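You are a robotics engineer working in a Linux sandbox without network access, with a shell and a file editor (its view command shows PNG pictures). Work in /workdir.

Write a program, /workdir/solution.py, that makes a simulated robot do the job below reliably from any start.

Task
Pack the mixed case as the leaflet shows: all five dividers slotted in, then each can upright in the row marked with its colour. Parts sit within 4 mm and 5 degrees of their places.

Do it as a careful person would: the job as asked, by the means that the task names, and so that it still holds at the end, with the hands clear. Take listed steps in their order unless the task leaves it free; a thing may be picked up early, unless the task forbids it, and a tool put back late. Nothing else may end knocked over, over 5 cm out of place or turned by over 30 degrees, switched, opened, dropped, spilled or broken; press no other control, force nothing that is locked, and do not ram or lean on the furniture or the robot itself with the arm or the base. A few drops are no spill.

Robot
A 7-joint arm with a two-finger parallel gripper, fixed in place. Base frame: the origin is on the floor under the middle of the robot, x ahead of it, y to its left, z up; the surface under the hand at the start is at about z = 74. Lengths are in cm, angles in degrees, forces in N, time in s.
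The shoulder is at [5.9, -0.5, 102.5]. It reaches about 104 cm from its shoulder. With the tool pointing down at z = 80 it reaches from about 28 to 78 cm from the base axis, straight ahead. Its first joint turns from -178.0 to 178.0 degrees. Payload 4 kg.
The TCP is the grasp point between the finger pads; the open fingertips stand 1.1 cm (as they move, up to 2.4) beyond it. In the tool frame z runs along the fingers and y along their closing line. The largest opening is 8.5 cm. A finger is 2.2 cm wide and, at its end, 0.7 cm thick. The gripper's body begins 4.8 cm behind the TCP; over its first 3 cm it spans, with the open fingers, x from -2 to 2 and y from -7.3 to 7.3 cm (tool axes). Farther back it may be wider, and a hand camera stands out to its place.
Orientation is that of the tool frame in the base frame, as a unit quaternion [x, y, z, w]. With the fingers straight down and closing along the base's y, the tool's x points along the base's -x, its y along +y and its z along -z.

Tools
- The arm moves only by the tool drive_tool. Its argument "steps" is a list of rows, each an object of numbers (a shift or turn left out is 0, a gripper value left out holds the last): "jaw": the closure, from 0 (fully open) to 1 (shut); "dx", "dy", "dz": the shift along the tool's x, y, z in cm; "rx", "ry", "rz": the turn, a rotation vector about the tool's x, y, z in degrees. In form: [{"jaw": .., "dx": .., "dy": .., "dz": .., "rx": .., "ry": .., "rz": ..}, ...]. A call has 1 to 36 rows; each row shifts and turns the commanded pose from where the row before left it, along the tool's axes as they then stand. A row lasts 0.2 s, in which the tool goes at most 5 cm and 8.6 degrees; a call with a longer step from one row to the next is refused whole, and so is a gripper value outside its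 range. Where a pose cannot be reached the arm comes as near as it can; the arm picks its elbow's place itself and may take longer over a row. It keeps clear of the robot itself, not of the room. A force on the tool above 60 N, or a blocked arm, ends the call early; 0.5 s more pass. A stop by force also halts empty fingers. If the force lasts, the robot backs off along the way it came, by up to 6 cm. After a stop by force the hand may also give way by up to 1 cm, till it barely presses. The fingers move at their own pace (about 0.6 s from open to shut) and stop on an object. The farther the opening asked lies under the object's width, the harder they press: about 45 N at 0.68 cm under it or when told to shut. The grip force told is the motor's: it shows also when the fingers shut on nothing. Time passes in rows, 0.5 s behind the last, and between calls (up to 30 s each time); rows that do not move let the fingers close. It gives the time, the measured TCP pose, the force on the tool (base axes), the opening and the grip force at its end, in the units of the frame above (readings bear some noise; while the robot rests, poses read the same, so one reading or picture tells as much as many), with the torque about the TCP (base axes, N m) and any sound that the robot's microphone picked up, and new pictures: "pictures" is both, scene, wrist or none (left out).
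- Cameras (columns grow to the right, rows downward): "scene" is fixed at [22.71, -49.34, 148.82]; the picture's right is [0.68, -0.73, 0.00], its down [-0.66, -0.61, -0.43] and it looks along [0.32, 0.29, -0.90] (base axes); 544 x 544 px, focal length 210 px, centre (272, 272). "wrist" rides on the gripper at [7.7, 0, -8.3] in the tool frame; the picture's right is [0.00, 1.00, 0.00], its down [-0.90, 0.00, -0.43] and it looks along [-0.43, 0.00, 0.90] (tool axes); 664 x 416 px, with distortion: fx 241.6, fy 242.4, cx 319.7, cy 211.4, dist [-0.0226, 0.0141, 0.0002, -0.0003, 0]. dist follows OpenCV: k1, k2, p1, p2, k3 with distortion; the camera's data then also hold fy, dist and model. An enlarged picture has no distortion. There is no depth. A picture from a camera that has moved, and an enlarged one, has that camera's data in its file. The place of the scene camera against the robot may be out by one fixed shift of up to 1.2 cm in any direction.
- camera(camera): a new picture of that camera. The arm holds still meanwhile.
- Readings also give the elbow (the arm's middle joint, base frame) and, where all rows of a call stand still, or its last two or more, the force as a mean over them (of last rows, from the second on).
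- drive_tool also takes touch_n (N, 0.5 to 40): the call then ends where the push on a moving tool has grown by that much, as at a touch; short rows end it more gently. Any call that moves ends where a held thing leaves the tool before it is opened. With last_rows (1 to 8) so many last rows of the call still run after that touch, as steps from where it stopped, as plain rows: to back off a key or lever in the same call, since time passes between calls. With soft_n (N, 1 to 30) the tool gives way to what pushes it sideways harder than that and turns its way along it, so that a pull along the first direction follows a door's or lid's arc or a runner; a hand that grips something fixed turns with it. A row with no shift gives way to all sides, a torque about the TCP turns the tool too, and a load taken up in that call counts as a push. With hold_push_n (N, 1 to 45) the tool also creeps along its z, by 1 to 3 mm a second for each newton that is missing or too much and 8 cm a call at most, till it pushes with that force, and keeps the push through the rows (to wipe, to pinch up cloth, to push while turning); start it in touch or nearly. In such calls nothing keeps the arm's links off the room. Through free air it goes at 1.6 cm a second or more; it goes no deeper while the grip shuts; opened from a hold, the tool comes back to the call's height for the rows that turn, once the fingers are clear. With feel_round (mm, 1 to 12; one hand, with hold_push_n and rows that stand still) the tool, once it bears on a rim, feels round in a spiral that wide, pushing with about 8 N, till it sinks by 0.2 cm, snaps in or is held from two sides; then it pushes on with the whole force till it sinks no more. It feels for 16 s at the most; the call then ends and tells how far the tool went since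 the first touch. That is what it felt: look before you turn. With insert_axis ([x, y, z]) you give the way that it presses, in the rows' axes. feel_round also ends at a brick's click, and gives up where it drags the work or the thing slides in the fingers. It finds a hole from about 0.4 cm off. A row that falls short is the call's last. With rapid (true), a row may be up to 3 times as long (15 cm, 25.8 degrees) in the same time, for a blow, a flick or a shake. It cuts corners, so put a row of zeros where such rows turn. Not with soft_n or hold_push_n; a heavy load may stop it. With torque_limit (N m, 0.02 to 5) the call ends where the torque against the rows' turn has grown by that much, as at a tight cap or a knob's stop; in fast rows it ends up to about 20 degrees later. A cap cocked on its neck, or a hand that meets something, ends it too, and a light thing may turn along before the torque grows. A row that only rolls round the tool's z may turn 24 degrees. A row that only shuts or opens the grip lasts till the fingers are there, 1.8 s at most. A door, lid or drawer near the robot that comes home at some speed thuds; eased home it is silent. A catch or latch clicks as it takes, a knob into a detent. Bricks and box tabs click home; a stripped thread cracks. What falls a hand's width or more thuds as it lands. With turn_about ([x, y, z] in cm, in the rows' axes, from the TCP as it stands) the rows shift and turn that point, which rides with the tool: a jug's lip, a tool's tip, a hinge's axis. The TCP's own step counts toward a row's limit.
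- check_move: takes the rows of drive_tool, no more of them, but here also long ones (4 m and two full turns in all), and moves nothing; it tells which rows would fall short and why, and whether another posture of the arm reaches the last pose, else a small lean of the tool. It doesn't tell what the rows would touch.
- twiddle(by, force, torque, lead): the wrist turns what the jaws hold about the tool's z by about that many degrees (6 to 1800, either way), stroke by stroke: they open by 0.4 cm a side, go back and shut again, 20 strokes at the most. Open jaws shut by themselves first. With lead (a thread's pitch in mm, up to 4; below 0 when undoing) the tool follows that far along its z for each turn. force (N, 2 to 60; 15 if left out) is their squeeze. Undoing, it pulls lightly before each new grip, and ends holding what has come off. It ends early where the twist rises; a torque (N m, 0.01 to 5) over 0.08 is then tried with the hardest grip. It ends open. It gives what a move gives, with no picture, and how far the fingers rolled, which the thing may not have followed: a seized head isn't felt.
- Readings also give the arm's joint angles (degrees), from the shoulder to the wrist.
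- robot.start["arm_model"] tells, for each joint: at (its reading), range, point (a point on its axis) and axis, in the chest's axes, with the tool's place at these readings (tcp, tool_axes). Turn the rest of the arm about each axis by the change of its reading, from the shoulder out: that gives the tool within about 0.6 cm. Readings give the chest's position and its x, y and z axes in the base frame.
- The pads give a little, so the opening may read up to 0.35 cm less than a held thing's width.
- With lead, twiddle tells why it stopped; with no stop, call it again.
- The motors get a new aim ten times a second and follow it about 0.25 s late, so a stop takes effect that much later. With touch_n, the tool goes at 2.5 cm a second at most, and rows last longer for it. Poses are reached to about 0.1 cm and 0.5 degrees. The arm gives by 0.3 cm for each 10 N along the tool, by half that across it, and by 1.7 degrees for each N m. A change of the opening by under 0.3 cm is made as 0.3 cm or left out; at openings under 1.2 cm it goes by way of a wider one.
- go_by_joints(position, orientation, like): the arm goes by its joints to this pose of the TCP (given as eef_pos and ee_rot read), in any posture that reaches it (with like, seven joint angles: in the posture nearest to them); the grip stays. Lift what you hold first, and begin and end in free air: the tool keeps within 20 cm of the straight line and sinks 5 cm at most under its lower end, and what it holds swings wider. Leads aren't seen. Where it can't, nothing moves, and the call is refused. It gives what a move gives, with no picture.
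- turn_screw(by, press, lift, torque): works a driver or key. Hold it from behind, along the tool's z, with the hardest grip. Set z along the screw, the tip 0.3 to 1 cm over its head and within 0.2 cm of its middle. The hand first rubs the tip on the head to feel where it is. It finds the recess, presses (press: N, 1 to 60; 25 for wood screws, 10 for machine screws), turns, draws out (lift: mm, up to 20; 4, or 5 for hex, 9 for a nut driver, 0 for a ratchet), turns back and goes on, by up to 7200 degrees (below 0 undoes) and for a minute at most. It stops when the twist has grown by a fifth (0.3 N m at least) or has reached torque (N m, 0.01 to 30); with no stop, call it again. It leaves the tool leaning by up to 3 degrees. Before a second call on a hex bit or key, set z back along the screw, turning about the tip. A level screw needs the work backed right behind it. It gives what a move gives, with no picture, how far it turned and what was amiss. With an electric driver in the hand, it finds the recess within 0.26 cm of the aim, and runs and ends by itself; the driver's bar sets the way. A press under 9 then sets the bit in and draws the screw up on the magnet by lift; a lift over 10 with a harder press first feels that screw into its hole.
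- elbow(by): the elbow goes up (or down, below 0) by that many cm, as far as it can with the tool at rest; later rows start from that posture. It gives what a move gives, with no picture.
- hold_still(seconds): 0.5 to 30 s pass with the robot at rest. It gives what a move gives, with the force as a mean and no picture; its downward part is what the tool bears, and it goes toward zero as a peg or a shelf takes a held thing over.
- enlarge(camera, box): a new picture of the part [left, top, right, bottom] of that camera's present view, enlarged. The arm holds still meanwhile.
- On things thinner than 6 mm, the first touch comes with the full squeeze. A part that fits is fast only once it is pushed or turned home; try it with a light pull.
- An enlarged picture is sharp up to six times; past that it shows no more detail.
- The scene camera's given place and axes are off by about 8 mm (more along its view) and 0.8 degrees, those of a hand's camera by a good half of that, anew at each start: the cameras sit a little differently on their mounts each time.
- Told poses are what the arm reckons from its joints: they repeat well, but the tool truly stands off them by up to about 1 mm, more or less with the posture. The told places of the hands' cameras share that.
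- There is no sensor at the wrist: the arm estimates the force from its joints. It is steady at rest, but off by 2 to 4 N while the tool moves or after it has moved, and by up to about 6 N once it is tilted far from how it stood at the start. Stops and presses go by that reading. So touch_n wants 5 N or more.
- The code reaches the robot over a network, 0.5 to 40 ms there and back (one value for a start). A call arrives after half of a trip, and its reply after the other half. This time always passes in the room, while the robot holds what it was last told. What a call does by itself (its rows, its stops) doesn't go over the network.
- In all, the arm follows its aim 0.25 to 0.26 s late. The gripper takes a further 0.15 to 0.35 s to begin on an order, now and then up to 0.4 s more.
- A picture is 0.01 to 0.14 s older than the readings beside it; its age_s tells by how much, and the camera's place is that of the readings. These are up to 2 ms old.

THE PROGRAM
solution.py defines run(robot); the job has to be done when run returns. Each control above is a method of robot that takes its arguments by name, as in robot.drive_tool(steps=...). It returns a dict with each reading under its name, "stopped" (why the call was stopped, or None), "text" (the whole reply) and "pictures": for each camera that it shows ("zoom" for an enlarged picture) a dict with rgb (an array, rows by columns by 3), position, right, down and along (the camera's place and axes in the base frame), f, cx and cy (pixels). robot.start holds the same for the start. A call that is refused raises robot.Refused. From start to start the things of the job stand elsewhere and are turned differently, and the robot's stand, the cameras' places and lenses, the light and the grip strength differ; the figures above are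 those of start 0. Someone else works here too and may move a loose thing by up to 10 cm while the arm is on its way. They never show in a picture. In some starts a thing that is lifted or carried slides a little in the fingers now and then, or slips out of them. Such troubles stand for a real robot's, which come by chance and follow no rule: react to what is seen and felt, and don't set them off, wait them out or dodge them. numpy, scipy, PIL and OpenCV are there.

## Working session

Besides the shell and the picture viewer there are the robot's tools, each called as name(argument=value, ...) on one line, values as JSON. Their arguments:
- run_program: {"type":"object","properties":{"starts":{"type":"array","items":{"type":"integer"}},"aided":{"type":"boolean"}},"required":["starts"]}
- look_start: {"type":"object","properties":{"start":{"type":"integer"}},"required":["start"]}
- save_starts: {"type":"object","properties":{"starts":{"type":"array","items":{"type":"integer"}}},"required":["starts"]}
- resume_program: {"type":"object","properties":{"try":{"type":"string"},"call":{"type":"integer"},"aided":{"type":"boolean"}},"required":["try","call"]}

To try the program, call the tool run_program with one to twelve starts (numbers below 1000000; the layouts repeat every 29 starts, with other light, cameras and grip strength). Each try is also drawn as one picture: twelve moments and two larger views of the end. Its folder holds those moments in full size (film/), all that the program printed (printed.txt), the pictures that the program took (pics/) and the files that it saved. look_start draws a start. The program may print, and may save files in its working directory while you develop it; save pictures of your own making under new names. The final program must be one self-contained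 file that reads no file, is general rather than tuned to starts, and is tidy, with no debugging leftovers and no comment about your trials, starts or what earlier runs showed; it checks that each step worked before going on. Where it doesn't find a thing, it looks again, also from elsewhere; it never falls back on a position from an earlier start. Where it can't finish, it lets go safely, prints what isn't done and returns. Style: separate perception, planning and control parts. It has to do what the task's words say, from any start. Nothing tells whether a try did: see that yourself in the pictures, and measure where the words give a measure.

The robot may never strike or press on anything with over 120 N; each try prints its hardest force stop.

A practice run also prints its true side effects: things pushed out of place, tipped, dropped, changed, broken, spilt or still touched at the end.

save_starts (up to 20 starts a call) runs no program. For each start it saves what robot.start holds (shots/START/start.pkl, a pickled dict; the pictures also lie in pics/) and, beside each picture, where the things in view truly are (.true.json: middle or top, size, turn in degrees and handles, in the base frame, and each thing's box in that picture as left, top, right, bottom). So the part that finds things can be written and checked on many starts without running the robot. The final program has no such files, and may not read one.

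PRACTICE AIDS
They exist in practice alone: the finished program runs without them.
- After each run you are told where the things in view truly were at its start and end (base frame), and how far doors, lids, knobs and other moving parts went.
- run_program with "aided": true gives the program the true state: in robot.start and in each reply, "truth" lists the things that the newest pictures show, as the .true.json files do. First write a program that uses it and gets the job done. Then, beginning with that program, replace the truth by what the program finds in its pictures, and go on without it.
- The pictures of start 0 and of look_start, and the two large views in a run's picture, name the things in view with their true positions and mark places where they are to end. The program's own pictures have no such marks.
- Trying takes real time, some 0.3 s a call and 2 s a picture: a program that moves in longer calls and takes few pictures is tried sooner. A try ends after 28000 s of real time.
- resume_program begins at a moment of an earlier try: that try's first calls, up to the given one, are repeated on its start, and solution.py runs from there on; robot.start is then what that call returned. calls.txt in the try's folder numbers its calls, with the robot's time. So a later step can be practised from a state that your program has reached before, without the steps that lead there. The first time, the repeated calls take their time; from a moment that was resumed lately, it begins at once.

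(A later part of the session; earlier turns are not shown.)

```bash
cd /workdir; wc -l src/*.py; cat src/20_planning.py
```

```text
   270 src/00_geometry.py
   726 src/10_perception.py
   703 src/20_planning.py
   155 src/30_control.py
   518 src/40_job.py
  2372 total


# =============================================================================
# Planning
# =============================================================================

class Place:
    """Where one part belongs: the part in the case's frame, and whether it is there."""

    def __init__(self, part):
        self.part, self.done = part, False

    def thing(self, case):
        return self.part.at(case @ self.part.pose)


class World:
    """What is known about the things on the table."""

    def __init__(self):
        self.case = self.leaflet = None
        self.racks, self.loose = [], []
        self.places = [Place(Divider(kind, level(x, y, SEATED_TOP - DIVIDER_HEIGHT / 2, yaw)))
                       for kind, x, y, yaw in DIVIDER_PLACES]
        self.footprints = np.zeros((0, 2))
        self.attempts = []  # the tool poses at which a grip has been tried

    def add_cells(self, labels):
        for colour, column in itertools.product(COLOURS, COLUMNS):
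            self.places.append(Place(Can(colour, level(ROWS[labels.index(colour)], column, LID + CASE_FLOOR))))

    def packed(self, kind=object):
        """The parts that are in their places, in the case's frame."""
        return [place.part for place in self.places if place.done and isinstance(place.part, kind)]

    def unpacked(self, known=()):
        """One part for each of the job that is neither packed nor among the known things."""
        parts = [place.part for place in self.places[:len(DIVIDER_PLACES)]]
        parts += [Can(colour, Pose()) for colour in COLOURS for _ in COLUMNS]
        for thing in self.packed() + list(known):
            parts = [part for part in parts if part.name != thing.name] + [
                part for part in parts if part.name == thing.name][1:]
        return parts

    def strays(self):
        """The loose things that do not stand on the table or in a rack."""
        return [thing for thing in self.loose if not thing.standing or over_case(self.case, thing.middle)]

    def note_racks(self):
        """Put a rack under standing dividers that have none yet, in place of one that has been moved."""
        for kind in DIVIDER_LENGTH:
            poses = [thing.pose for thing in self.loose if thing.name == f"{kind} divider" and thing.standing]
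            if not all(any(rack.holds(pose.p) for rack in self.racks) for pose in poses):
                rack = Rack(Pose(np.mean([pose.p for pose in poses], 0), poses[0].R).at_height(TABLE), len(poses))
                self.racks = [rack] + [other for other in self.racks if gap(other.pose.p, rack.pose.p) > 14]

    def case_solids(self):
        (x, y), z, wall = CASE_HALF, CASE_HEIGHT / 2, CASE_WALL / 2
        floor, boxes = Box(self.case.at_height(TABLE), (x, y, CASE_FLOOR), ("shade",)), []
        for side in (-1, 1):
            boxes += [((side * (x - wall), 0, TABLE + z), (wall, y, z)),
                      ((0, side * (y - wall), TABLE + z), (x, wall, z)),
                      ((side * (x + 0.5), 0, RIM - 0.8), (0.5, 5, 0.6))]
        return [floor] + [Box(self.case @ Pose(middle), half) for middle, half in boxes]

    def solids(self, without=None):
        fixed = self.case_solids() + self.racks + [self.leaflet] * bool(self.leaflet)
        return (fixed + [place.thing(self.case) for place in self.places if place.done]
                + [thing for thing in self.loose if thing is not without])

    def note_table(self):
        """Remember where things stand: the table reaches at least that far."""
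        standing = [thing for thing in self.loose if isinstance(thing, Can) and thing.standing]
        points = [solid.pose.place(solid.outline)[:, :2] for solid in standing + self.case_solids()[:1]]
        points = np.vstack([self.footprints] + points)
        self.footprints = points[spatial.ConvexHull(points).vertices]

    def table_margin(self, points):
        """How far level points surely lie inside the table's edge."""
        sides = spatial.ConvexHull(self.footprints).equations
        return -(points[..., :2] @ sides[:, :2].T + sides[:, 2]).max(-1)

    def table_area(self, step):
        return Area(self.footprints.min(0) - 25, self.footprints.max(0) + 25, step)


# ---- The arm's reach and the hand's room -------------------------------------

def wrist_of(pose):
    return pose.p - WRIST_TO_TCP * pose.R[:, 2]


def swing_and_yaw(pose):
    """The tool's lean from straight down as a rotation vector, and its yaw counted from the arm's plane."""
    axis = np.cross(-UP, pose.R[:, 2])
    swing = axis / max(norm(axis), 1e-9) * lean_of(pose)
    plane = azimuth(wrist_of(pose))
    return swing, plane + wrap(angle_of(turn(-swing) @ pose.R[:, 0]) - plane)


def blend(a, b, fractions):
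    """Poses between two tool poses, turning the way round that the wrist can follow."""
    (swing_a, yaw_a), (swing_b, yaw_b) = swing_and_yaw(a), swing_and_yaw(b)
    return [Pose(a.p + f * (b.p - a.p),
                 turn(swing_a + f * (swing_b - swing_a)) @ tool_down(a.p, yaw_a + f * (yaw_b - yaw_a)).R)
            for f in fractions]


def reachable(pose, slack=0.0):
    """Whether the arm, elbow up, takes a tool pose well away from its joints' limits and a straight wrist."""
    arm = wrist_of(pose) - SHOULDER
    length = norm(arm)
    if not WRIST_RANGE[0] + slack <= length <= WRIST_RANGE[1] - min(slack, 0) / 2 or norm(arm[:2]) < 18 + slack:
        return False
    drop = math.degrees(math.acos((length ** 2 + FOREARM ** 2 - UPPER_ARM ** 2) / (2 * length * FOREARM)))
    forearm = turn(drop * heading(angle_of(arm) + 90)) @ arm / length
    bend = math.degrees(math.acos(np.clip(forearm @ pose.R[:, 2], -1, 1)))
    swing, yaw = swing_and_yaw(pose)
    return 22 + 2 * slack < bend < 110 - min(slack, 0) and abs(yaw - angle_of(arm)) < 140 - 0.3 * norm(swing) - min(slack, 0)


def within_reach(pose):
    """The pose, drawn towards the robot as far as the arm's length demands."""
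    arm = wrist_of(pose) - SHOULDER
    excess = norm(arm[:2]) - math.sqrt(max(WRIST_RANGE[1] ** 2 - arm[2] ** 2, 0)) + 0.01
    return pose.shifted(-max(excess, 0) * heading(angle_of(arm)))


def viewpoint(eye, target, yaw):
    """A tool pose that puts the camera near the eye point, facing the target, turned near a yaw."""
    for pull, pitch in itertools.product((0, -4, 4, -8, 8, -12, 12, 16, 20, 24, 28, 32), (18, 5)):
        place = eye - pull * heading(azimuth(eye))
        sight = (target - place) / norm(target - place)
        axis = np.cross(-UP, sight)
        swing = turn(axis / max(norm(axis), 1e-9) * math.degrees(math.acos(-sight[2])))
        for change in sorted(range(-180, 180, 15), key=abs):
            axes = swing @ tool_down(place, yaw + change, pitch).R
            pose = Pose(place - axes @ CAMERA_IN_TOOL, axes)
            if reachable(pose, 8) and lean_of(pose) < 50:
                return pose
    return None


def box_points(*spans):
    """Points on the surface of a box that is given by its spans along x, y and z."""
    points = lattice(*(np.linspace(low, high, math.ceil((high - low) / 1.8) + 1) for low, high in spans))
    return points[(np.isclose(points, np.min(spans, 1)) | np.isclose(points, np.max(spans, 1))).any(1)]


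@functools.lru_cache(None)
def hand_points(width):
    """Points on the fingers, the gripper's body, the camera and the wrist, in the tool frame."""
    finger = np.vstack([np.linspace(a, b, math.ceil(norm(b - a).max() / 0.7) + 1).reshape(-1, 3)
                        for a, b in finger_links(width)])
    finger = np.unique(np.vstack([finger, finger * [0, 1, 1]]).round(2), axis=0)
    parts = [finger, finger * [1, -1, 1],
             box_points((-2, 2), (-3.6, 3.6), (-8, -4.8)), box_points((-5.4, -2), (-2, 2), (-12, -8.5)),
             box_points((6.3, 9.8), (-1.6, 1.6), (-12, -8.2)), box_points((2, 8.2), (-5.2, 5.2), (-17, -14))]
    parts += [circle(4.2 if z > -14 else 4.9, 12, z) for z in np.arange(-10.3, -37, -3.2)]
    return np.vstack(parts)


class Obstacles:
    """Measures the room between points and the table or a set of solids."""

    def __init__(self, solids):
        self.solids = solids
        corners = [solid.pose.place(solid.outline) for solid in solids]
        self.low, self.high = np.array([c.min(0) - 3 for c in corners]), np.array([c.max(0) + 3 for c in corners])

    def room(self, points):
        """The least distance, up to 3 cm."""
        least = min(3.0, points[:, 2].min() - TABLE)
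        points = points[points[:, 2] < self.high[:, 2].max()]
        if len(points):
            for k in np.flatnonzero(((self.low < points.max(0)) & (self.high > points.min(0))).all(1)):
                least = min(least, self.solids[k].distance(points).min())
        return least


class Relief:
    """The height of what stands on the table, widened by a margin."""

    def __init__(self, solids, margin):
        self.area = Area((-20, -110), (125, 110), 0.5)
        self.heights = np.full(self.area.shape, TABLE, np.float32)
        for solid in solids:
            corners = solid.pose.place(solid.outline)
            low, high = self.cells(corners.min(0) - 0.5), self.cells(corners.max(0) + 1)
            xs, ys = self.area.xs[low[0]:high[0]], self.area.ys[low[1]:high[1]]
            zs = np.arange(corners[:, 2].max(), corners[:, 2].min() - 0.5, -0.5)
            inside = solid.distance(lattice(xs, ys, zs)).reshape(len(xs), len(ys), len(zs)) < 0.25
            patch = self.heights[low[0]:high[0], low[1]:high[1]]
            np.maximum(patch, (inside * zs).max(-1), out=patch, casting="unsafe")
        size = 2 * round(margin / self.area.step) + 1
        self.heights = cv2.dilate(self.heights, cv2.getStructuringElement(cv2.MORPH_ELLIPSE, (size, size)))

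    def cells(self, points):
        cells = np.round((points[..., :2] - self.area.low) / self.area.step).astype(int)
        return np.clip(cells, 0, np.array(self.area.shape) - 1)

    def lowest(self, places, offsets):
        """How low origins at level places may go before one of the offset points touches."""
        cells = self.cells(places[..., None, :2] + offsets[..., :2])
        return (self.heights[cells[..., 0], cells[..., 1]] - offsets[..., 2]).max(-1)


# ---- Paths -------------------------------------------------------------------

HEADROOM, CARRY_MARGIN = 2.5, 1.0
MAX_SLIDE = 5.5
STAND_OFF = 9.0
PAD_MIDDLE = 0.75 * UP


def plan_transit(world, start, goal):
    """Tool poses from start to goal: up, across above every can, and down."""
    relief = Relief(world.solids() if world.case else [], 3.0)
    poses = blend(start, goal, np.linspace(0, 1, 24))
    offsets = np.array([hand_points(MAX_OPENING) @ pose.R.T for pose in poses])
    height = max(relief.lowest(np.array([pose.p for pose in poses]), offsets).max(),
                 LID + CASE_FLOOR - offsets[..., 2].min()) + HEADROOM
    return [within_reach(pose.at_height(max(pose.p[2], height))) for pose in poses] + [goal]


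def above_things(world, pose):
    """The tool pose, raised as far as the open hand needs to stay clear of all things."""
    relief = Relief(world.solids() if world.case else [], 2.0)
    lowest = relief.lowest(pose.p, hand_points(MAX_OPENING) @ pose.R.T) + HEADROOM
    return within_reach(pose.at_height(max(pose.p[2], lowest)))


def outermost(points, count):
    """A well spread selection of points, beginning with the one farthest along the tool."""
    chosen = [points[:, 2].argmax()]
    distances = norm(points - points[chosen[0]])
    while len(chosen) < count:
        chosen.append(distances.argmax())
        distances = np.minimum(distances, norm(points - points[chosen[-1]]))
    return points[chosen]


def lifted(world, thing, grip):
    """The tool's pose with the held thing raised clear of the table, its rack or the case."""
    bottom = thing.pose.place(thing.outline)[:, 2].min()
    if over_case(world.case, thing.middle, 1.0):
        support = RIM
    else:
        support = TABLE + RACK_HEIGHT * isinstance(thing, Divider)
    return (thing.pose @ grip.pose).shifted(max(support + grip.slide - bottom, 0) * UP)


def drop_risk(world, places, drops):
    """What it costs to carry a thing for 1 cm at places, as far above the table as given."""
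    return 1 + 8 * ramp(drops, 6.5, 12) + 0.7 * np.maximum(drops - 12, 0) + 12 * ramp(world.table_margin(places), 3, -2)


def safest_route(world, relief, offsets, bottom, start, goal):
    """Level points from start to goal along which the offset points can stay low and over the table."""
    area = world.table_area(1.0)
    places = area.points(TABLE)
    risks = drop_risk(world, places, relief.lowest(places, offsets) + bottom - TABLE)
    risks = (risks + ndimage.gaussian_filter(risks, 1.5)).ravel()
    cells = lattice(*map(range, area.shape)).astype(int)
    edges = []
    for step in ((1, 0), (0, 1), (1, 1), (1, -1), (2, 1), (2, -1), (1, 2), (1, -2)):
        first = np.flatnonzero(((cells + step >= 0) & (cells + step < area.shape)).all(1))
        second = first + step[0] * area.shape[1] + step[1]
        edges.append([math.hypot(*step) * (risks[first] + risks[second]), first, second])
    weights, first, second = np.hstack(edges)
    graph = sparse.csr_array((weights, (first.astype(np.int32), second.astype(np.int32))), (len(cells),) * 2)
    ends = [gap(places, point).argmin() for point in (start, goal)]
    previous = sparse.csgraph.dijkstra(graph, False, ends[1], return_predecessors=True)[1]
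    route = ends[:1]
    while route[-1] != ends[1]:
        route.append(previous[route[-1]])
    route = ndimage.gaussian_filter1d(places.reshape(-1, 3)[route, :2], 1.0, axis=0, mode="nearest")
    return np.vstack([start[:2], route[2:-2], goal[:2]])


def plan_carry(world, relief, thing, grip, target, slack=0.0):
    """Tool poses that bring a thing over a target pose and keep it low on the way, or None."""
    start, goal = lifted(world, thing, grip), lifted(world, thing.at(target), grip)
    load, hand = grip.pose.local(thing.outline), hand_points(round(grip.width, 1))
    points = np.vstack([load, outermost(hand[hand[:, 2] > -18], 70), outermost(hand[hand[:, 2] <= -18], 20)])
    headroom = np.outer(np.where(np.arange(len(points)) < len(load), grip.slide, HEADROOM), UP)
    routes = [np.array([start.p[:2], goal.p[:2]])]
    routes += [safest_route(world, relief, points @ pose.R.T - headroom, (load @ pose.R[2]).min(), start.p, goal.p)
               for pose in (start, goal)]
    fractions = np.linspace(0, 1, 81)
    places, lengths = [], []
    for route in routes:
        run = np.r_[0, np.cumsum(gap(route[1:], route[:-1]) + 1e-6)]
        places.append(np.column_stack([np.interp(fractions * run[-1], run, side) for side in route.T]))
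        lengths.append(run[-1])
    places, steps = np.array(places), np.array(lengths)[:, None] * fractions[1]
    best = (np.inf, None, None)
    for timing in ((0.1, 0.85), (0.6, 0.95), (0.05, 0.4)):
< truncated lines 306-436 >
...tance)] if fits_hand(divider, pose)]
    grips = []
    for side, angle in [(1, 0), *itertools.product((-1, 1), (-24, -12, 12, 24))]:
        hinge = Pose(side * DIVIDER_HEIGHT / 2 * UP)
        raising = hinge @ Pose(R=turn(angle * X)) @ hinge.inverse()
        swing = DIVIDER_HEIGHT * math.sin(math.radians(abs(angle)))
        if angle == 0 or (side * divider.pose.R[2, 2] < 0.1 and divider.pose.R[2] @ raising.p > 0.2 * swing):
            opening = min(2.4 + 2 * swing, MAX_OPENING)
            grips += [Grip(pose, DIVIDER_THICKNESS, opening, 2.0, 0.1 * abs(offset) + 0.06 * abs(angle), raising=raising)
                      for pose, offset in poses]
    return grips


def corner_grips(divider):
    """Grips on the faces of a divider that stands on end, at the upper end of its top edge."""
    end = np.sign(divider.pose.R[2, 0])
    pad = [end * (divider.half[0] - 2.2), 0, DIVIDER_HEIGHT / 2 - 1.4]
    poses = [tool_down(pad, 90 - 90 * side, -end * side * tilt) @ Pose(-PAD_MIDDLE)
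             for side in (-1, 1) for tilt in range(45, 121, 15)]
    return [Grip(pose, DIVIDER_THICKNESS, 3.0, 2.0, 0.0) for pose in poses if fits_hand(divider, pose)]


def edge_grips(divider):
    """Light grips across a fallen divider's two long edges, between its notches."""
    stances = [(1.5, tilt) for tilt in (0, -20, 20, -35, 35, -45, 45, -55, 55)] + [(0.7, 0), (0.15, 0)]
    offsets = [offset for offset in 1.8 * np.arange(-7, 8) if abs(offset) < divider.half[0] - 1.3
               and np.abs(offset - np.array(NOTCHES[divider.kind][0])).min() > 1.7]
    grips = []
    for face, offset, yaw, (depth, tilt) in itertools.product((-90, 90), offsets, (0, 180), stances):
        pose = Pose(R=turn(face * X)) @ backed_off(tool_down(offset * X, yaw, tilt), fingertip(DIVIDER_HEIGHT) - depth)
        grazing = depth < DIVIDER_THICKNESS
        if fits_hand(divider, pose) and not (grazing and abs(divider.pose.R[2, 1]) < 0.99):
            grips.append(Grip(pose, DIVIDER_HEIGHT, MAX_OPENING, 8.0, 0.15 * abs(offset) + 2.5 - depth,
                              squeeze=DIVIDER_HEIGHT - 0.4, grazing=grazing))
    return grips


def grips_for(thing):
    if isinstance(thing, Can):
        grips = can_grips(thing)
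    else:
        grips = top_grips() if thing.standing else face_grips(thing) + edge_grips(thing)
    return [grip for grip in grips if lean_of(grip.on(thing)) < MAX_LEAN]


# ---- Moves -------------------------------------------------------------------

@dataclasses.dataclass
class Target:
    """A pose in which to put a thing down."""
    pose: Pose
    cost: float = 0.0
    yaws: range = None  # for a can: the turns about its axis that the tool may have there
    focus: np.ndarray = None  # a point that the camera had best be near
    rack: Rack = None  # the rack in whose slot it lies

    def poses(self, grip):
        if self.yaws is None:
            return [self.pose]
        return [self.pose @ level(0, 0, 0, yaw - angle_of(grip.pose.R[:, 1]) - 90) for yaw in self.yaws]


@dataclasses.dataclass
class Move:
    """A thing, a grip for it, the target to bring it to and its exact pose there."""
    thing: object
    grip: Grip
    target: Target
    pose: Pose
    way: str = "carry"  # or, for a divider, "tip" or "push"
    swivel: float = 0.0  # how far a tipped divider turns between the pads


def crowding(obstacles, pose, widths, least):
    """A cost for having the hand at a pose and bringing it there; infinite without the least room."""
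    if not all(map(reachable, (pose, pose.shifted(3 * UP), within_reach(backed_off(pose, STAND_OFF))))):
        return np.inf
    room = 3.0
    for distance, width in [(0, width) for width in widths] + [(d, widths[0]) for d in (2.5, 5, 9)]:
        room = min(room, obstacles.room(backed_off(pose, distance).place(hand_points(width))))
        if room < least:
            return np.inf
    stretch = norm(wrist_of(pose) + 10 * UP - SHOULDER) - WRIST_RANGE[1]
    return 2 * max(0.0, 1.2 - room) + 0.4 * max(0.0, stretch) + 0.06 * max(0.0, lean_of(pose) - 46)


def choose_target(obstacles, tool, grip, targets):
    """The least cost at which a grip can put its thing into one of the targets, that target and the pose."""
    options, yaw = [], swing_and_yaw(tool)[1]
    for target in targets:
        for pose in target.poses(grip):
            goal = pose @ grip.pose
            if lean_of(goal) < MAX_LEAN:
                aside = 0 if target.focus is None else gap(goal.place(CAMERA_IN_TOOL), target.focus)
                options.append((target.cost + 0.04 * aside + 0.003 * abs(swing_and_yaw(goal)[1] - yaw), target, pose))
    best = np.inf, None, None
    for cost, target, pose in sorted(options, key=lambda option: option[0]):
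        if cost < best[0]:
            cost += crowding(obstacles, pose @ grip.pose, (grip.release, grip.width), 0.3)
            best = (cost, target, pose) if cost < best[0] else best
    return best


class Planner:
    """Plans the moves of one thing among all the others."""

    def __init__(self, world, thing):
        self.world, self.thing = world, thing
        self.solids = world.solids(without=thing)
        self.obstacles, self.relief = Obstacles(self.solids), Relief(self.solids, CARRY_MARGIN)
        self.beside_racks = Obstacles([solid for solid in self.solids if not isinstance(solid, Rack)])
        self.others = [other for other in world.loose if other is not thing]

    def picks(self, thing, grips=grips_for):
        """The grips that the hand has room for, with their costs, best first; those tried before cost more."""
        least, picks = 0.45 if thing.standing else 0.2, []
        for grip in grips(thing):
            tool = grip.on(thing)
            cost = crowding(self.obstacles, backed_off(tool, 0.8 * grip.grazing), (grip.opening, grip.width), least)
            if cost < np.inf:
                tries = sum(norm(tool.p - other.p) < 1.5 and angle_between(tool, other) < 22
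                            for other in self.world.attempts)
                picks.append((grip.cost + cost + 0.7 * tries ** 2, grip))
        return sorted(picks, key=lambda pick: pick[0])

    def is_free(self, target):
        """Whether no loose thing lies in a target or above it."""
        points = np.vstack([target.pose.place(self.thing.outline) + rise * UP for rise in (0, 1.5, 3, 6, 9)])
        least = 0.1 if isinstance(self.thing, Can) else 0.8
        return all(other.distance(points).min() > least for other in self.others)

    def move(self, thing, picks, targets):
        """The best way to bring the thing from a pose into one of the targets, or None."""
        targets, best = list(filter(self.is_free, targets)), (np.inf, None)
        for cost, grip in picks if targets else []:
            if cost + min(target.cost for target in targets) >= best[0] - 0.3:
                break
            extra, target, pose = choose_target(self.obstacles, grip.on(thing), grip, targets)
            if cost + extra < best[0] and plan_carry(self.world, self.relief, grip.taken(thing), grip, pose):
                best = cost + extra, Move(thing, grip, target, pose)
        return best[1]

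    def first_of(self, thing, picks, targets, goes_on):
        """The best move to a target from which the thing can go on, or None."""
        for _ in range(5):
            move = self.move(thing, picks, targets)
            if move is None or goes_on(thing.at(move.pose)):
                return move
            targets = [target for target in targets if target is not move.target]
        return None

    def packing(self, place, thing=None):
        """The move into a place, or None."""
        thing, pose = thing or self.thing, place.thing(self.world.case).pose
        if isinstance(thing, Can):
            targets = [Target(pose, yaws=range(45, 360, 90), focus=self.world.case.p)]
        else:
            targets = [Target(pose @ level(0, 0, 0, yaw)) for yaw in (0, 180)]
        return self.move(thing, self.picks(thing), targets)

    def regripping(self, place):
        """A move of a standing can to a spot from which it can go into a place, or None."""
        return self.first_of(self.thing, self.picks(self.thing), self.standing_spots(),
                             lambda can: self.packing(place, can))

    def righting(self, thing=None, stages=None):
        """The first move on the way to having a fallen thing stand again, or None."""
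        thing = thing or self.thing
        if stages is None and isinstance(thing, Can):
            stages = [self.standing_spots(), self.lying_spots()]
        elif stages is None:
            stages = [self.slots(on_end=False), self.slots(on_end=True), self.rests_on_case()]
        if isinstance(thing, Divider) and thing.on_end and (move := self.tipping_down(thing)):
            return move
        picks = self.picks(thing)
        for rank, targets in enumerate(stages):
            move = self.first_of(thing, picks, targets, lambda after: rank == 0 or self.righting(after, stages[:rank]))
            if move:
                return move
        return None

    def tipping_down(self, divider):
        """The move that tips a divider down if it stands on end in a rack, or None."""
        foot = divider.pose.place(-divider.pose.R[2, 0] * divider.half[0] * X)
        targets = [target for target in self.slots(on_end=False)
                   if target.rack.holds(foot) and abs(target.pose.local(foot)[1]) < RACK_SPACING / 2
                   and target.pose.R[:, 1] @ divider.pose.R[:, 1] > 0.9 and self.is_free(target)]
        best = np.inf, None
        for (cost, grip), target, swivel in itertools.product(self.picks(divider, corner_grips), targets, (60, 80, 100)):
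            cost += target.cost + 0.02 * swivel
            for pose, tool in tipping(divider.at(target.pose), target.rack, grip, swivel)[::-3]:
                if cost >= best[0] or not fits_hand(divider, pose.inverse() @ tool) or self.in_the_way(pose):
                    break
                cost += (crowding(self.obstacles, tool, (grip.release,), 0.3) + 0.05 * lean_of(tool)) / 6
            else:
                best = (cost, Move(divider, grip, target, target.pose, "tip", swivel)) if cost < best[0] else best
        return best[1]

    def pushing(self):
        """A push that brings a fallen divider out of a tight spot to where it can be righted, or None."""
        thing, points = self.thing, self.thing.pose.place(self.thing.outline) + 0.3 * UP
        least = min(self.obstacles.room(points), 0.3) - 0.3
        for distance, axis, side in itertools.product((4, 7, 10, 14), (0, 2), (-1, 1)):
            direction = side * thing.pose.R[:, axis]
            shift = distance * heading(angle_of(direction))
            pose = thing.pose.shifted(shift)
            if (abs(direction[2]) < 0.3 and self.world.table_margin(pose.p) > 2
                    and all(self.obstacles.room(points + share * shift) >= least for share in np.linspace(0, 1, 8))):
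                grip = self.pusher(thing.middle - thing.half[axis] * direction, shift)
                if grip and self.righting(thing.at(pose)):
                    return Move(thing, grip, Target(pose), pose, "push")
        return None

    def pusher(self, edge, shift):
        """The best way to stand the fingers behind a point on the thing's edge for a push, or None."""
        tip = edge - PUSH_RUN_UP * shift / norm(shift)
        tip[2] = max(tip[2] - 1.0, TABLE + 0.7)
        itself, best = Obstacles([self.thing]), (np.inf, None)
        for change, tilt in itertools.product(range(0, 360, 90), (0, -20, 20)):
            tool = backed_off(tool_down(tip, angle_of(shift) + change, tilt), fingertip(PUSH_OPENING))
            cost = 0.03 * abs(tilt) + crowding(itself, tool, (PUSH_OPENING,), 0.2)
            cost += sum(crowding(self.obstacles, tool.shifted(share * shift * (1 + 2 / norm(shift))), (PUSH_OPENING,), 0.2)
                        for share in np.linspace(0, 1, 4))
            if cost < best[0]:
                best = cost, Grip(self.thing.pose.inverse() @ tool, PUSH_OPENING, PUSH_OPENING, PUSH_OPENING, cost)
        return best[1]

    def recovery(self):
        """The next move for a fallen or misplaced thing, or None."""
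        return self.righting() or (self.pushing() if isinstance(self.thing, Divider) else None)

    def free_spots(self, radius):
        """A few spread out spots with a free radius round them and their costs; near and roomy ones first."""
        grid = self.world.table_area(1.5).points(TABLE).reshape(-1, 3)
        grid = grid[self.world.table_margin(grid) > CAN_RADIUS, :2]
        tight, roomy = (Relief(self.solids, margin).lowest(grid, np.zeros((1, 3))) <= TABLE
                        for margin in (radius, radius + 3))
        costs = 0.04 * gap(grid, self.thing.middle) + 0.01 * gap(grid, self.world.case.p) + 1.0 * ~roomy
        spots = []
        for k in np.argsort(costs):
            if tight[k] and len(spots) < 10 and all(gap(grid[k], spot) > 7 for spot, _ in spots):
                spots.append((grid[k], costs[k]))
        return spots

    def standing_spots(self):
        return [Target(level(*spot, LID), cost, range(0, 360, 30)) for spot, cost in self.free_spots(CAN_RADIUS + 1.5)]

    def lying_spots(self):
        lying = Pose(CAN_HEIGHT / 2 * X, turn(90 * Y))
        return [Target(level(*spot, TABLE + CAN_RADIUS, yaw) @ lying, cost, range(0, 360, 180))
                for spot, cost in self.free_spots(CAN_HEIGHT / 2 + 1.5)[:4] for yaw in range(0, 360, 45)]

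    def slots(self, on_end):
        """The poses of a divider in the racks' slots, upright or standing on either end."""
        if on_end:
            stances = [Pose(self.thing.half[0] * UP, turn(angle * Y)) for angle in (-90, 90)]
        else:
            stances = [Pose(DIVIDER_HEIGHT / 2 * UP)]
        targets = [Target(slot @ level(shift, 0, 0, yaw) @ stance, 0.2 * abs(shift), rack=rack)
                   for rack in self.world.racks for slot in rack.slots
                   for shift, yaw, stance in itertools.product((0, -2.5, 2.5), (0, 180), stances)]
        return [target for target in targets if not self.in_the_way(target.pose)]

    def in_the_way(self, pose):
        """Whether anything but a rack would crowd the thing in a pose."""
        return self.beside_racks.room(pose.place(self.thing.outline) + UP) < 1.0

    def rests_on_case(self):
        """The poses of a divider lying flat across the case: on its rim, or a short one on the long ones."""
        short = self.thing.kind == "short"
        if short and not all(place.done for place in self.world.places[:2]):
            return []
        stances = itertools.product((0, -PITCH, PITCH), (-1, 1) if short else (0,), (90, 270), (-90, 90))
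        return [Target(self.world.case @ level(x, y, RIM + DIVIDER_THICKNESS / 2, yaw) @ Pose(R=turn(face * X)),
                       0.03 * abs(x)) for x, y, yaw, face in stances]
```

```bash
cd /workdir; sed -n 300,440p src/20_planning.py
```

```text
        offsets = np.array([points @ pose.R.T for pose in poses])
        heights = ease_heights(relief.lowest(places, offsets - headroom), steps, start.p[2], goal.p[2])
        drops = heights + offsets[:, :len(load), 2].min(1) - TABLE
        costs = (steps * drop_risk(world, places, drops)).sum(1)
        costs += 4 * (np.abs(np.diff(heights)).sum(1) + heights[:, [0, -1]].sum(1))
        for k in np.flatnonzero(costs < best[0]):
            path = [Pose([*place, height], pose.R) for place, height, pose in zip(places[k], heights[k], poses)]
            if costs[k] < best[0] and all(reachable(pose, slack) for pose in path[::4]):
                best = costs[k], path
    return best[1]


def ease_heights(heights, steps, first, last):
    """Height profiles that climb before they must and sink after they may.

    Within 3 cm of its ends a path keeps the height that it has just outside, for there
    the room was measured exactly, without the relief's margin.
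    """
    count = heights.shape[1]
    rows, columns = np.arange(len(heights))[:, None], np.arange(count)
    near = np.where(steps * count > 7, np.ceil(3 / steps), 0).astype(int)
    heights = heights[rows, np.clip(columns, near, count - 1 - near)]
    heights = np.maximum(heights, np.maximum(first * (columns <= near), last * (columns >= count - 1 - near)))
    heights = ndimage.maximum_filter1d(heights, 3)
    apart = np.abs(columns[:, None] - columns)
    return (heights[:, None] - 2.5 * np.maximum(steps[..., None], 0.2) * apart).max(-1)


def corner_first(divider):
    """A divider's pose in a slot, tipped in its own plane so that one end of its lowest edge leads."""
    normal = divider.pose.R[:, 1]
    along, points = np.cross(normal, UP), divider.pose.place(divider.outline)
    half = min(((points - divider.middle) @ along).max(), RACK_LENGTH / 2)
    corner = np.r_[divider.middle[:2], SLOT_FLOOR] + half * along
    return turned_about(divider.pose, corner, math.degrees(math.atan(0.6 / half)) * normal)


def tipping(divider, rack, grip, swivel):
    """Pairs of poses, of a divider and of the tool, that tip it down in its slot from standing on end.

    The divider is given as it is to stand afterwards. Midway its corner bears on the slot's floor
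    and it swivels between the pads, so that the tool never has to lean far.
    """
    end, (length, _, height) = np.sign(grip.pose.p[0]), divider.half
    corner, pad = -np.array([end * length, 0, height]), grip.pose.place(PAD_MIDDLE)
    start = length + end * divider.pose.local(rack.pose.p)[0] - 4
    keys = [(90, start, 0.3, 0), (60, start, 0.3, 0), (55, start, 0, 10), (30, start, 0, swivel),
            (27, start, 0.3, swivel), (0, 0, 0.3, swivel)]
    pairs = []
    for angle, shift, lift, slip in np.vstack([np.linspace(a, b, 6) for a, b in zip(keys, keys[1:])]):
        pose = divider.pose @ turned_about(Pose(), corner, -end * angle * Y).shifted([end * shift, 0, lift])
        pairs.append((pose, pose @ turned_about(grip.pose, pad, -end * slip * Y)))
    return pairs


def jiggle(goal, divider):
    """Tool poses that circle while a divider, even one that has slid, passes the rim and finds its guides."""
    heights = np.arange(10.4, 6.2, -0.05)
    shifts = np.resize(circle(1, 6), (len(heights), 3)) * [0.3, 0.15, 0] + np.outer(heights, UP)
    return [goal.shifted(divider.R @ shift) for shift in shifts] + [goal.shifted(6.0 * UP)]


# ---- Grips -------------------------------------------------------------------

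MAX_LEAN = 63.0
PUSH_OPENING, PUSH_RUN_UP = 1.5, 3.0


@dataclasses.dataclass
class Grip:
    """A way to hold a thing: the tool's pose in the thing's frame, and the openings on it and round it."""
    pose: Pose
    width: float
    opening: float
    release: float
    cost: float
    squeeze: float = 0.0  # the opening to ask for
    slide: float = MAX_SLIDE  # the room to leave under the thing in case it slides
    raising: Pose = Pose()  # how the closing fingers turn the thing, in its own frame
    grazing: bool = False  # whether the fingertips go down onto what the thing lies on

    def taken(self, thing):
        return thing.at(thing.pose @ self.raising)

    def on(self, thing):
        return thing.pose @ self.raising @ self.pose


def backed_off(pose, distance):
    return pose @ Pose(-distance * UP)


def fits_hand(thing, pose):
    """Whether a thing stays clear of the palm and the camera with the tool at a pose in its frame."""
    x, _, z = pose.local(thing.outline).T
    return not ((z < -4.4) & (np.abs(x) < 2.6) | (z < -7.5) & (np.abs(x - 2.2) < 8.4)).any()


def can_grips(can):
    """Grips round the body: near the lid if the can is upright, else as near its middle as may be."""
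    width, yaws = 2 * CAN_RADIUS, range(0, 360, 15)
    if can.pose.R[2, 2] > 0.85:
        return [Grip(tool_down(-3.1 * UP, yaw, tilt), width, MAX_OPENING, 7.6, 0.05 * abs(tilt))
                for tilt in (0, 12, 24, 36, 46, -12, -22) for yaw in yaws]
    grips = []
    for depth, tilt in itertools.product((3.1, 4.2, 5.5, CAN_HEIGHT / 2, 10.2, 11.5, 12.6), range(-170, 181, 10)):
        poses = [backed_off(tool_down(-depth * UP, yaw, tilt), 0.5) for yaw in yaws]
        if fits_hand(can, poses[0]):
            grips += [Grip(pose, width, MAX_OPENING, 7.6, 0.2 * abs(depth - CAN_HEIGHT / 2) + 2 * abs(aside),
                           raising=Pose(aside * pose.R[:, 1])) for pose in poses for aside in (0, -0.55, 0.55)]
    return grips


def face_pose(offset, height, yaw, tilt):
    return backed_off(tool_down([offset, 0, height], yaw, tilt), fingertip(DIVIDER_THICKNESS))


def top_grips():
    """Grips on a standing divider's faces; those at the middle, deep and straight, are best."""
    stances = itertools.product((0, -2, 2, -4, 4, -7.2, 7.2), (3.0, 2.2), (0, 180), (0, -15, 15, -30, 30))
    return [Grip(face_pose(offset, DIVIDER_HEIGHT / 2 - depth, yaw, tilt), DIVIDER_THICKNESS, 2.0, 2.0,
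                 0.3 * abs(offset) + 0.04 * abs(tilt) + (3.0 - depth), slide=3.6)
            for offset, depth, yaw, tilt in stances]


def face_grips(divider):
    """Grips on a fallen divider's faces from all round, also such that raise it about its lower edge."""
    stances = itertools.product(np.linspace(-1, 1, 11) * (divider.half[0] - 1.4), (-1.3, 0, 1.3), (0, 180),
                                range(-180, 180, 15))
    poses = [(pose, stance[0]) for stance in stances for pose in [face_pose(*stance)] if fits_hand(divider, pose)]
    grips = []
    for side, angle in [(1, 0), *itertools.product((-1, 1), (-24, -12, 12, 24))]:
        hinge = Pose(side * DIVIDER_HEIGHT / 2 * UP)
        raising = hinge @ Pose(R=turn(angle * X)) @ hinge.inverse()
        swing = DIVIDER_HEIGHT * math.sin(math.radians(abs(angle)))
        if angle == 0 or (side * divider.pose.R[2, 2] < 0.1 and divider.pose.R[2] @ raising.p > 0.2 * swing):
            opening = min(2.4 + 2 * swing, MAX_OPENING)
            grips += [Grip(pose, DIVIDER_THICKNESS, opening, 2.0, 0.1 * abs(offset) + 0.06 * abs(angle), raising=raising)
                      for pose, offset in poses]
    return grips
```

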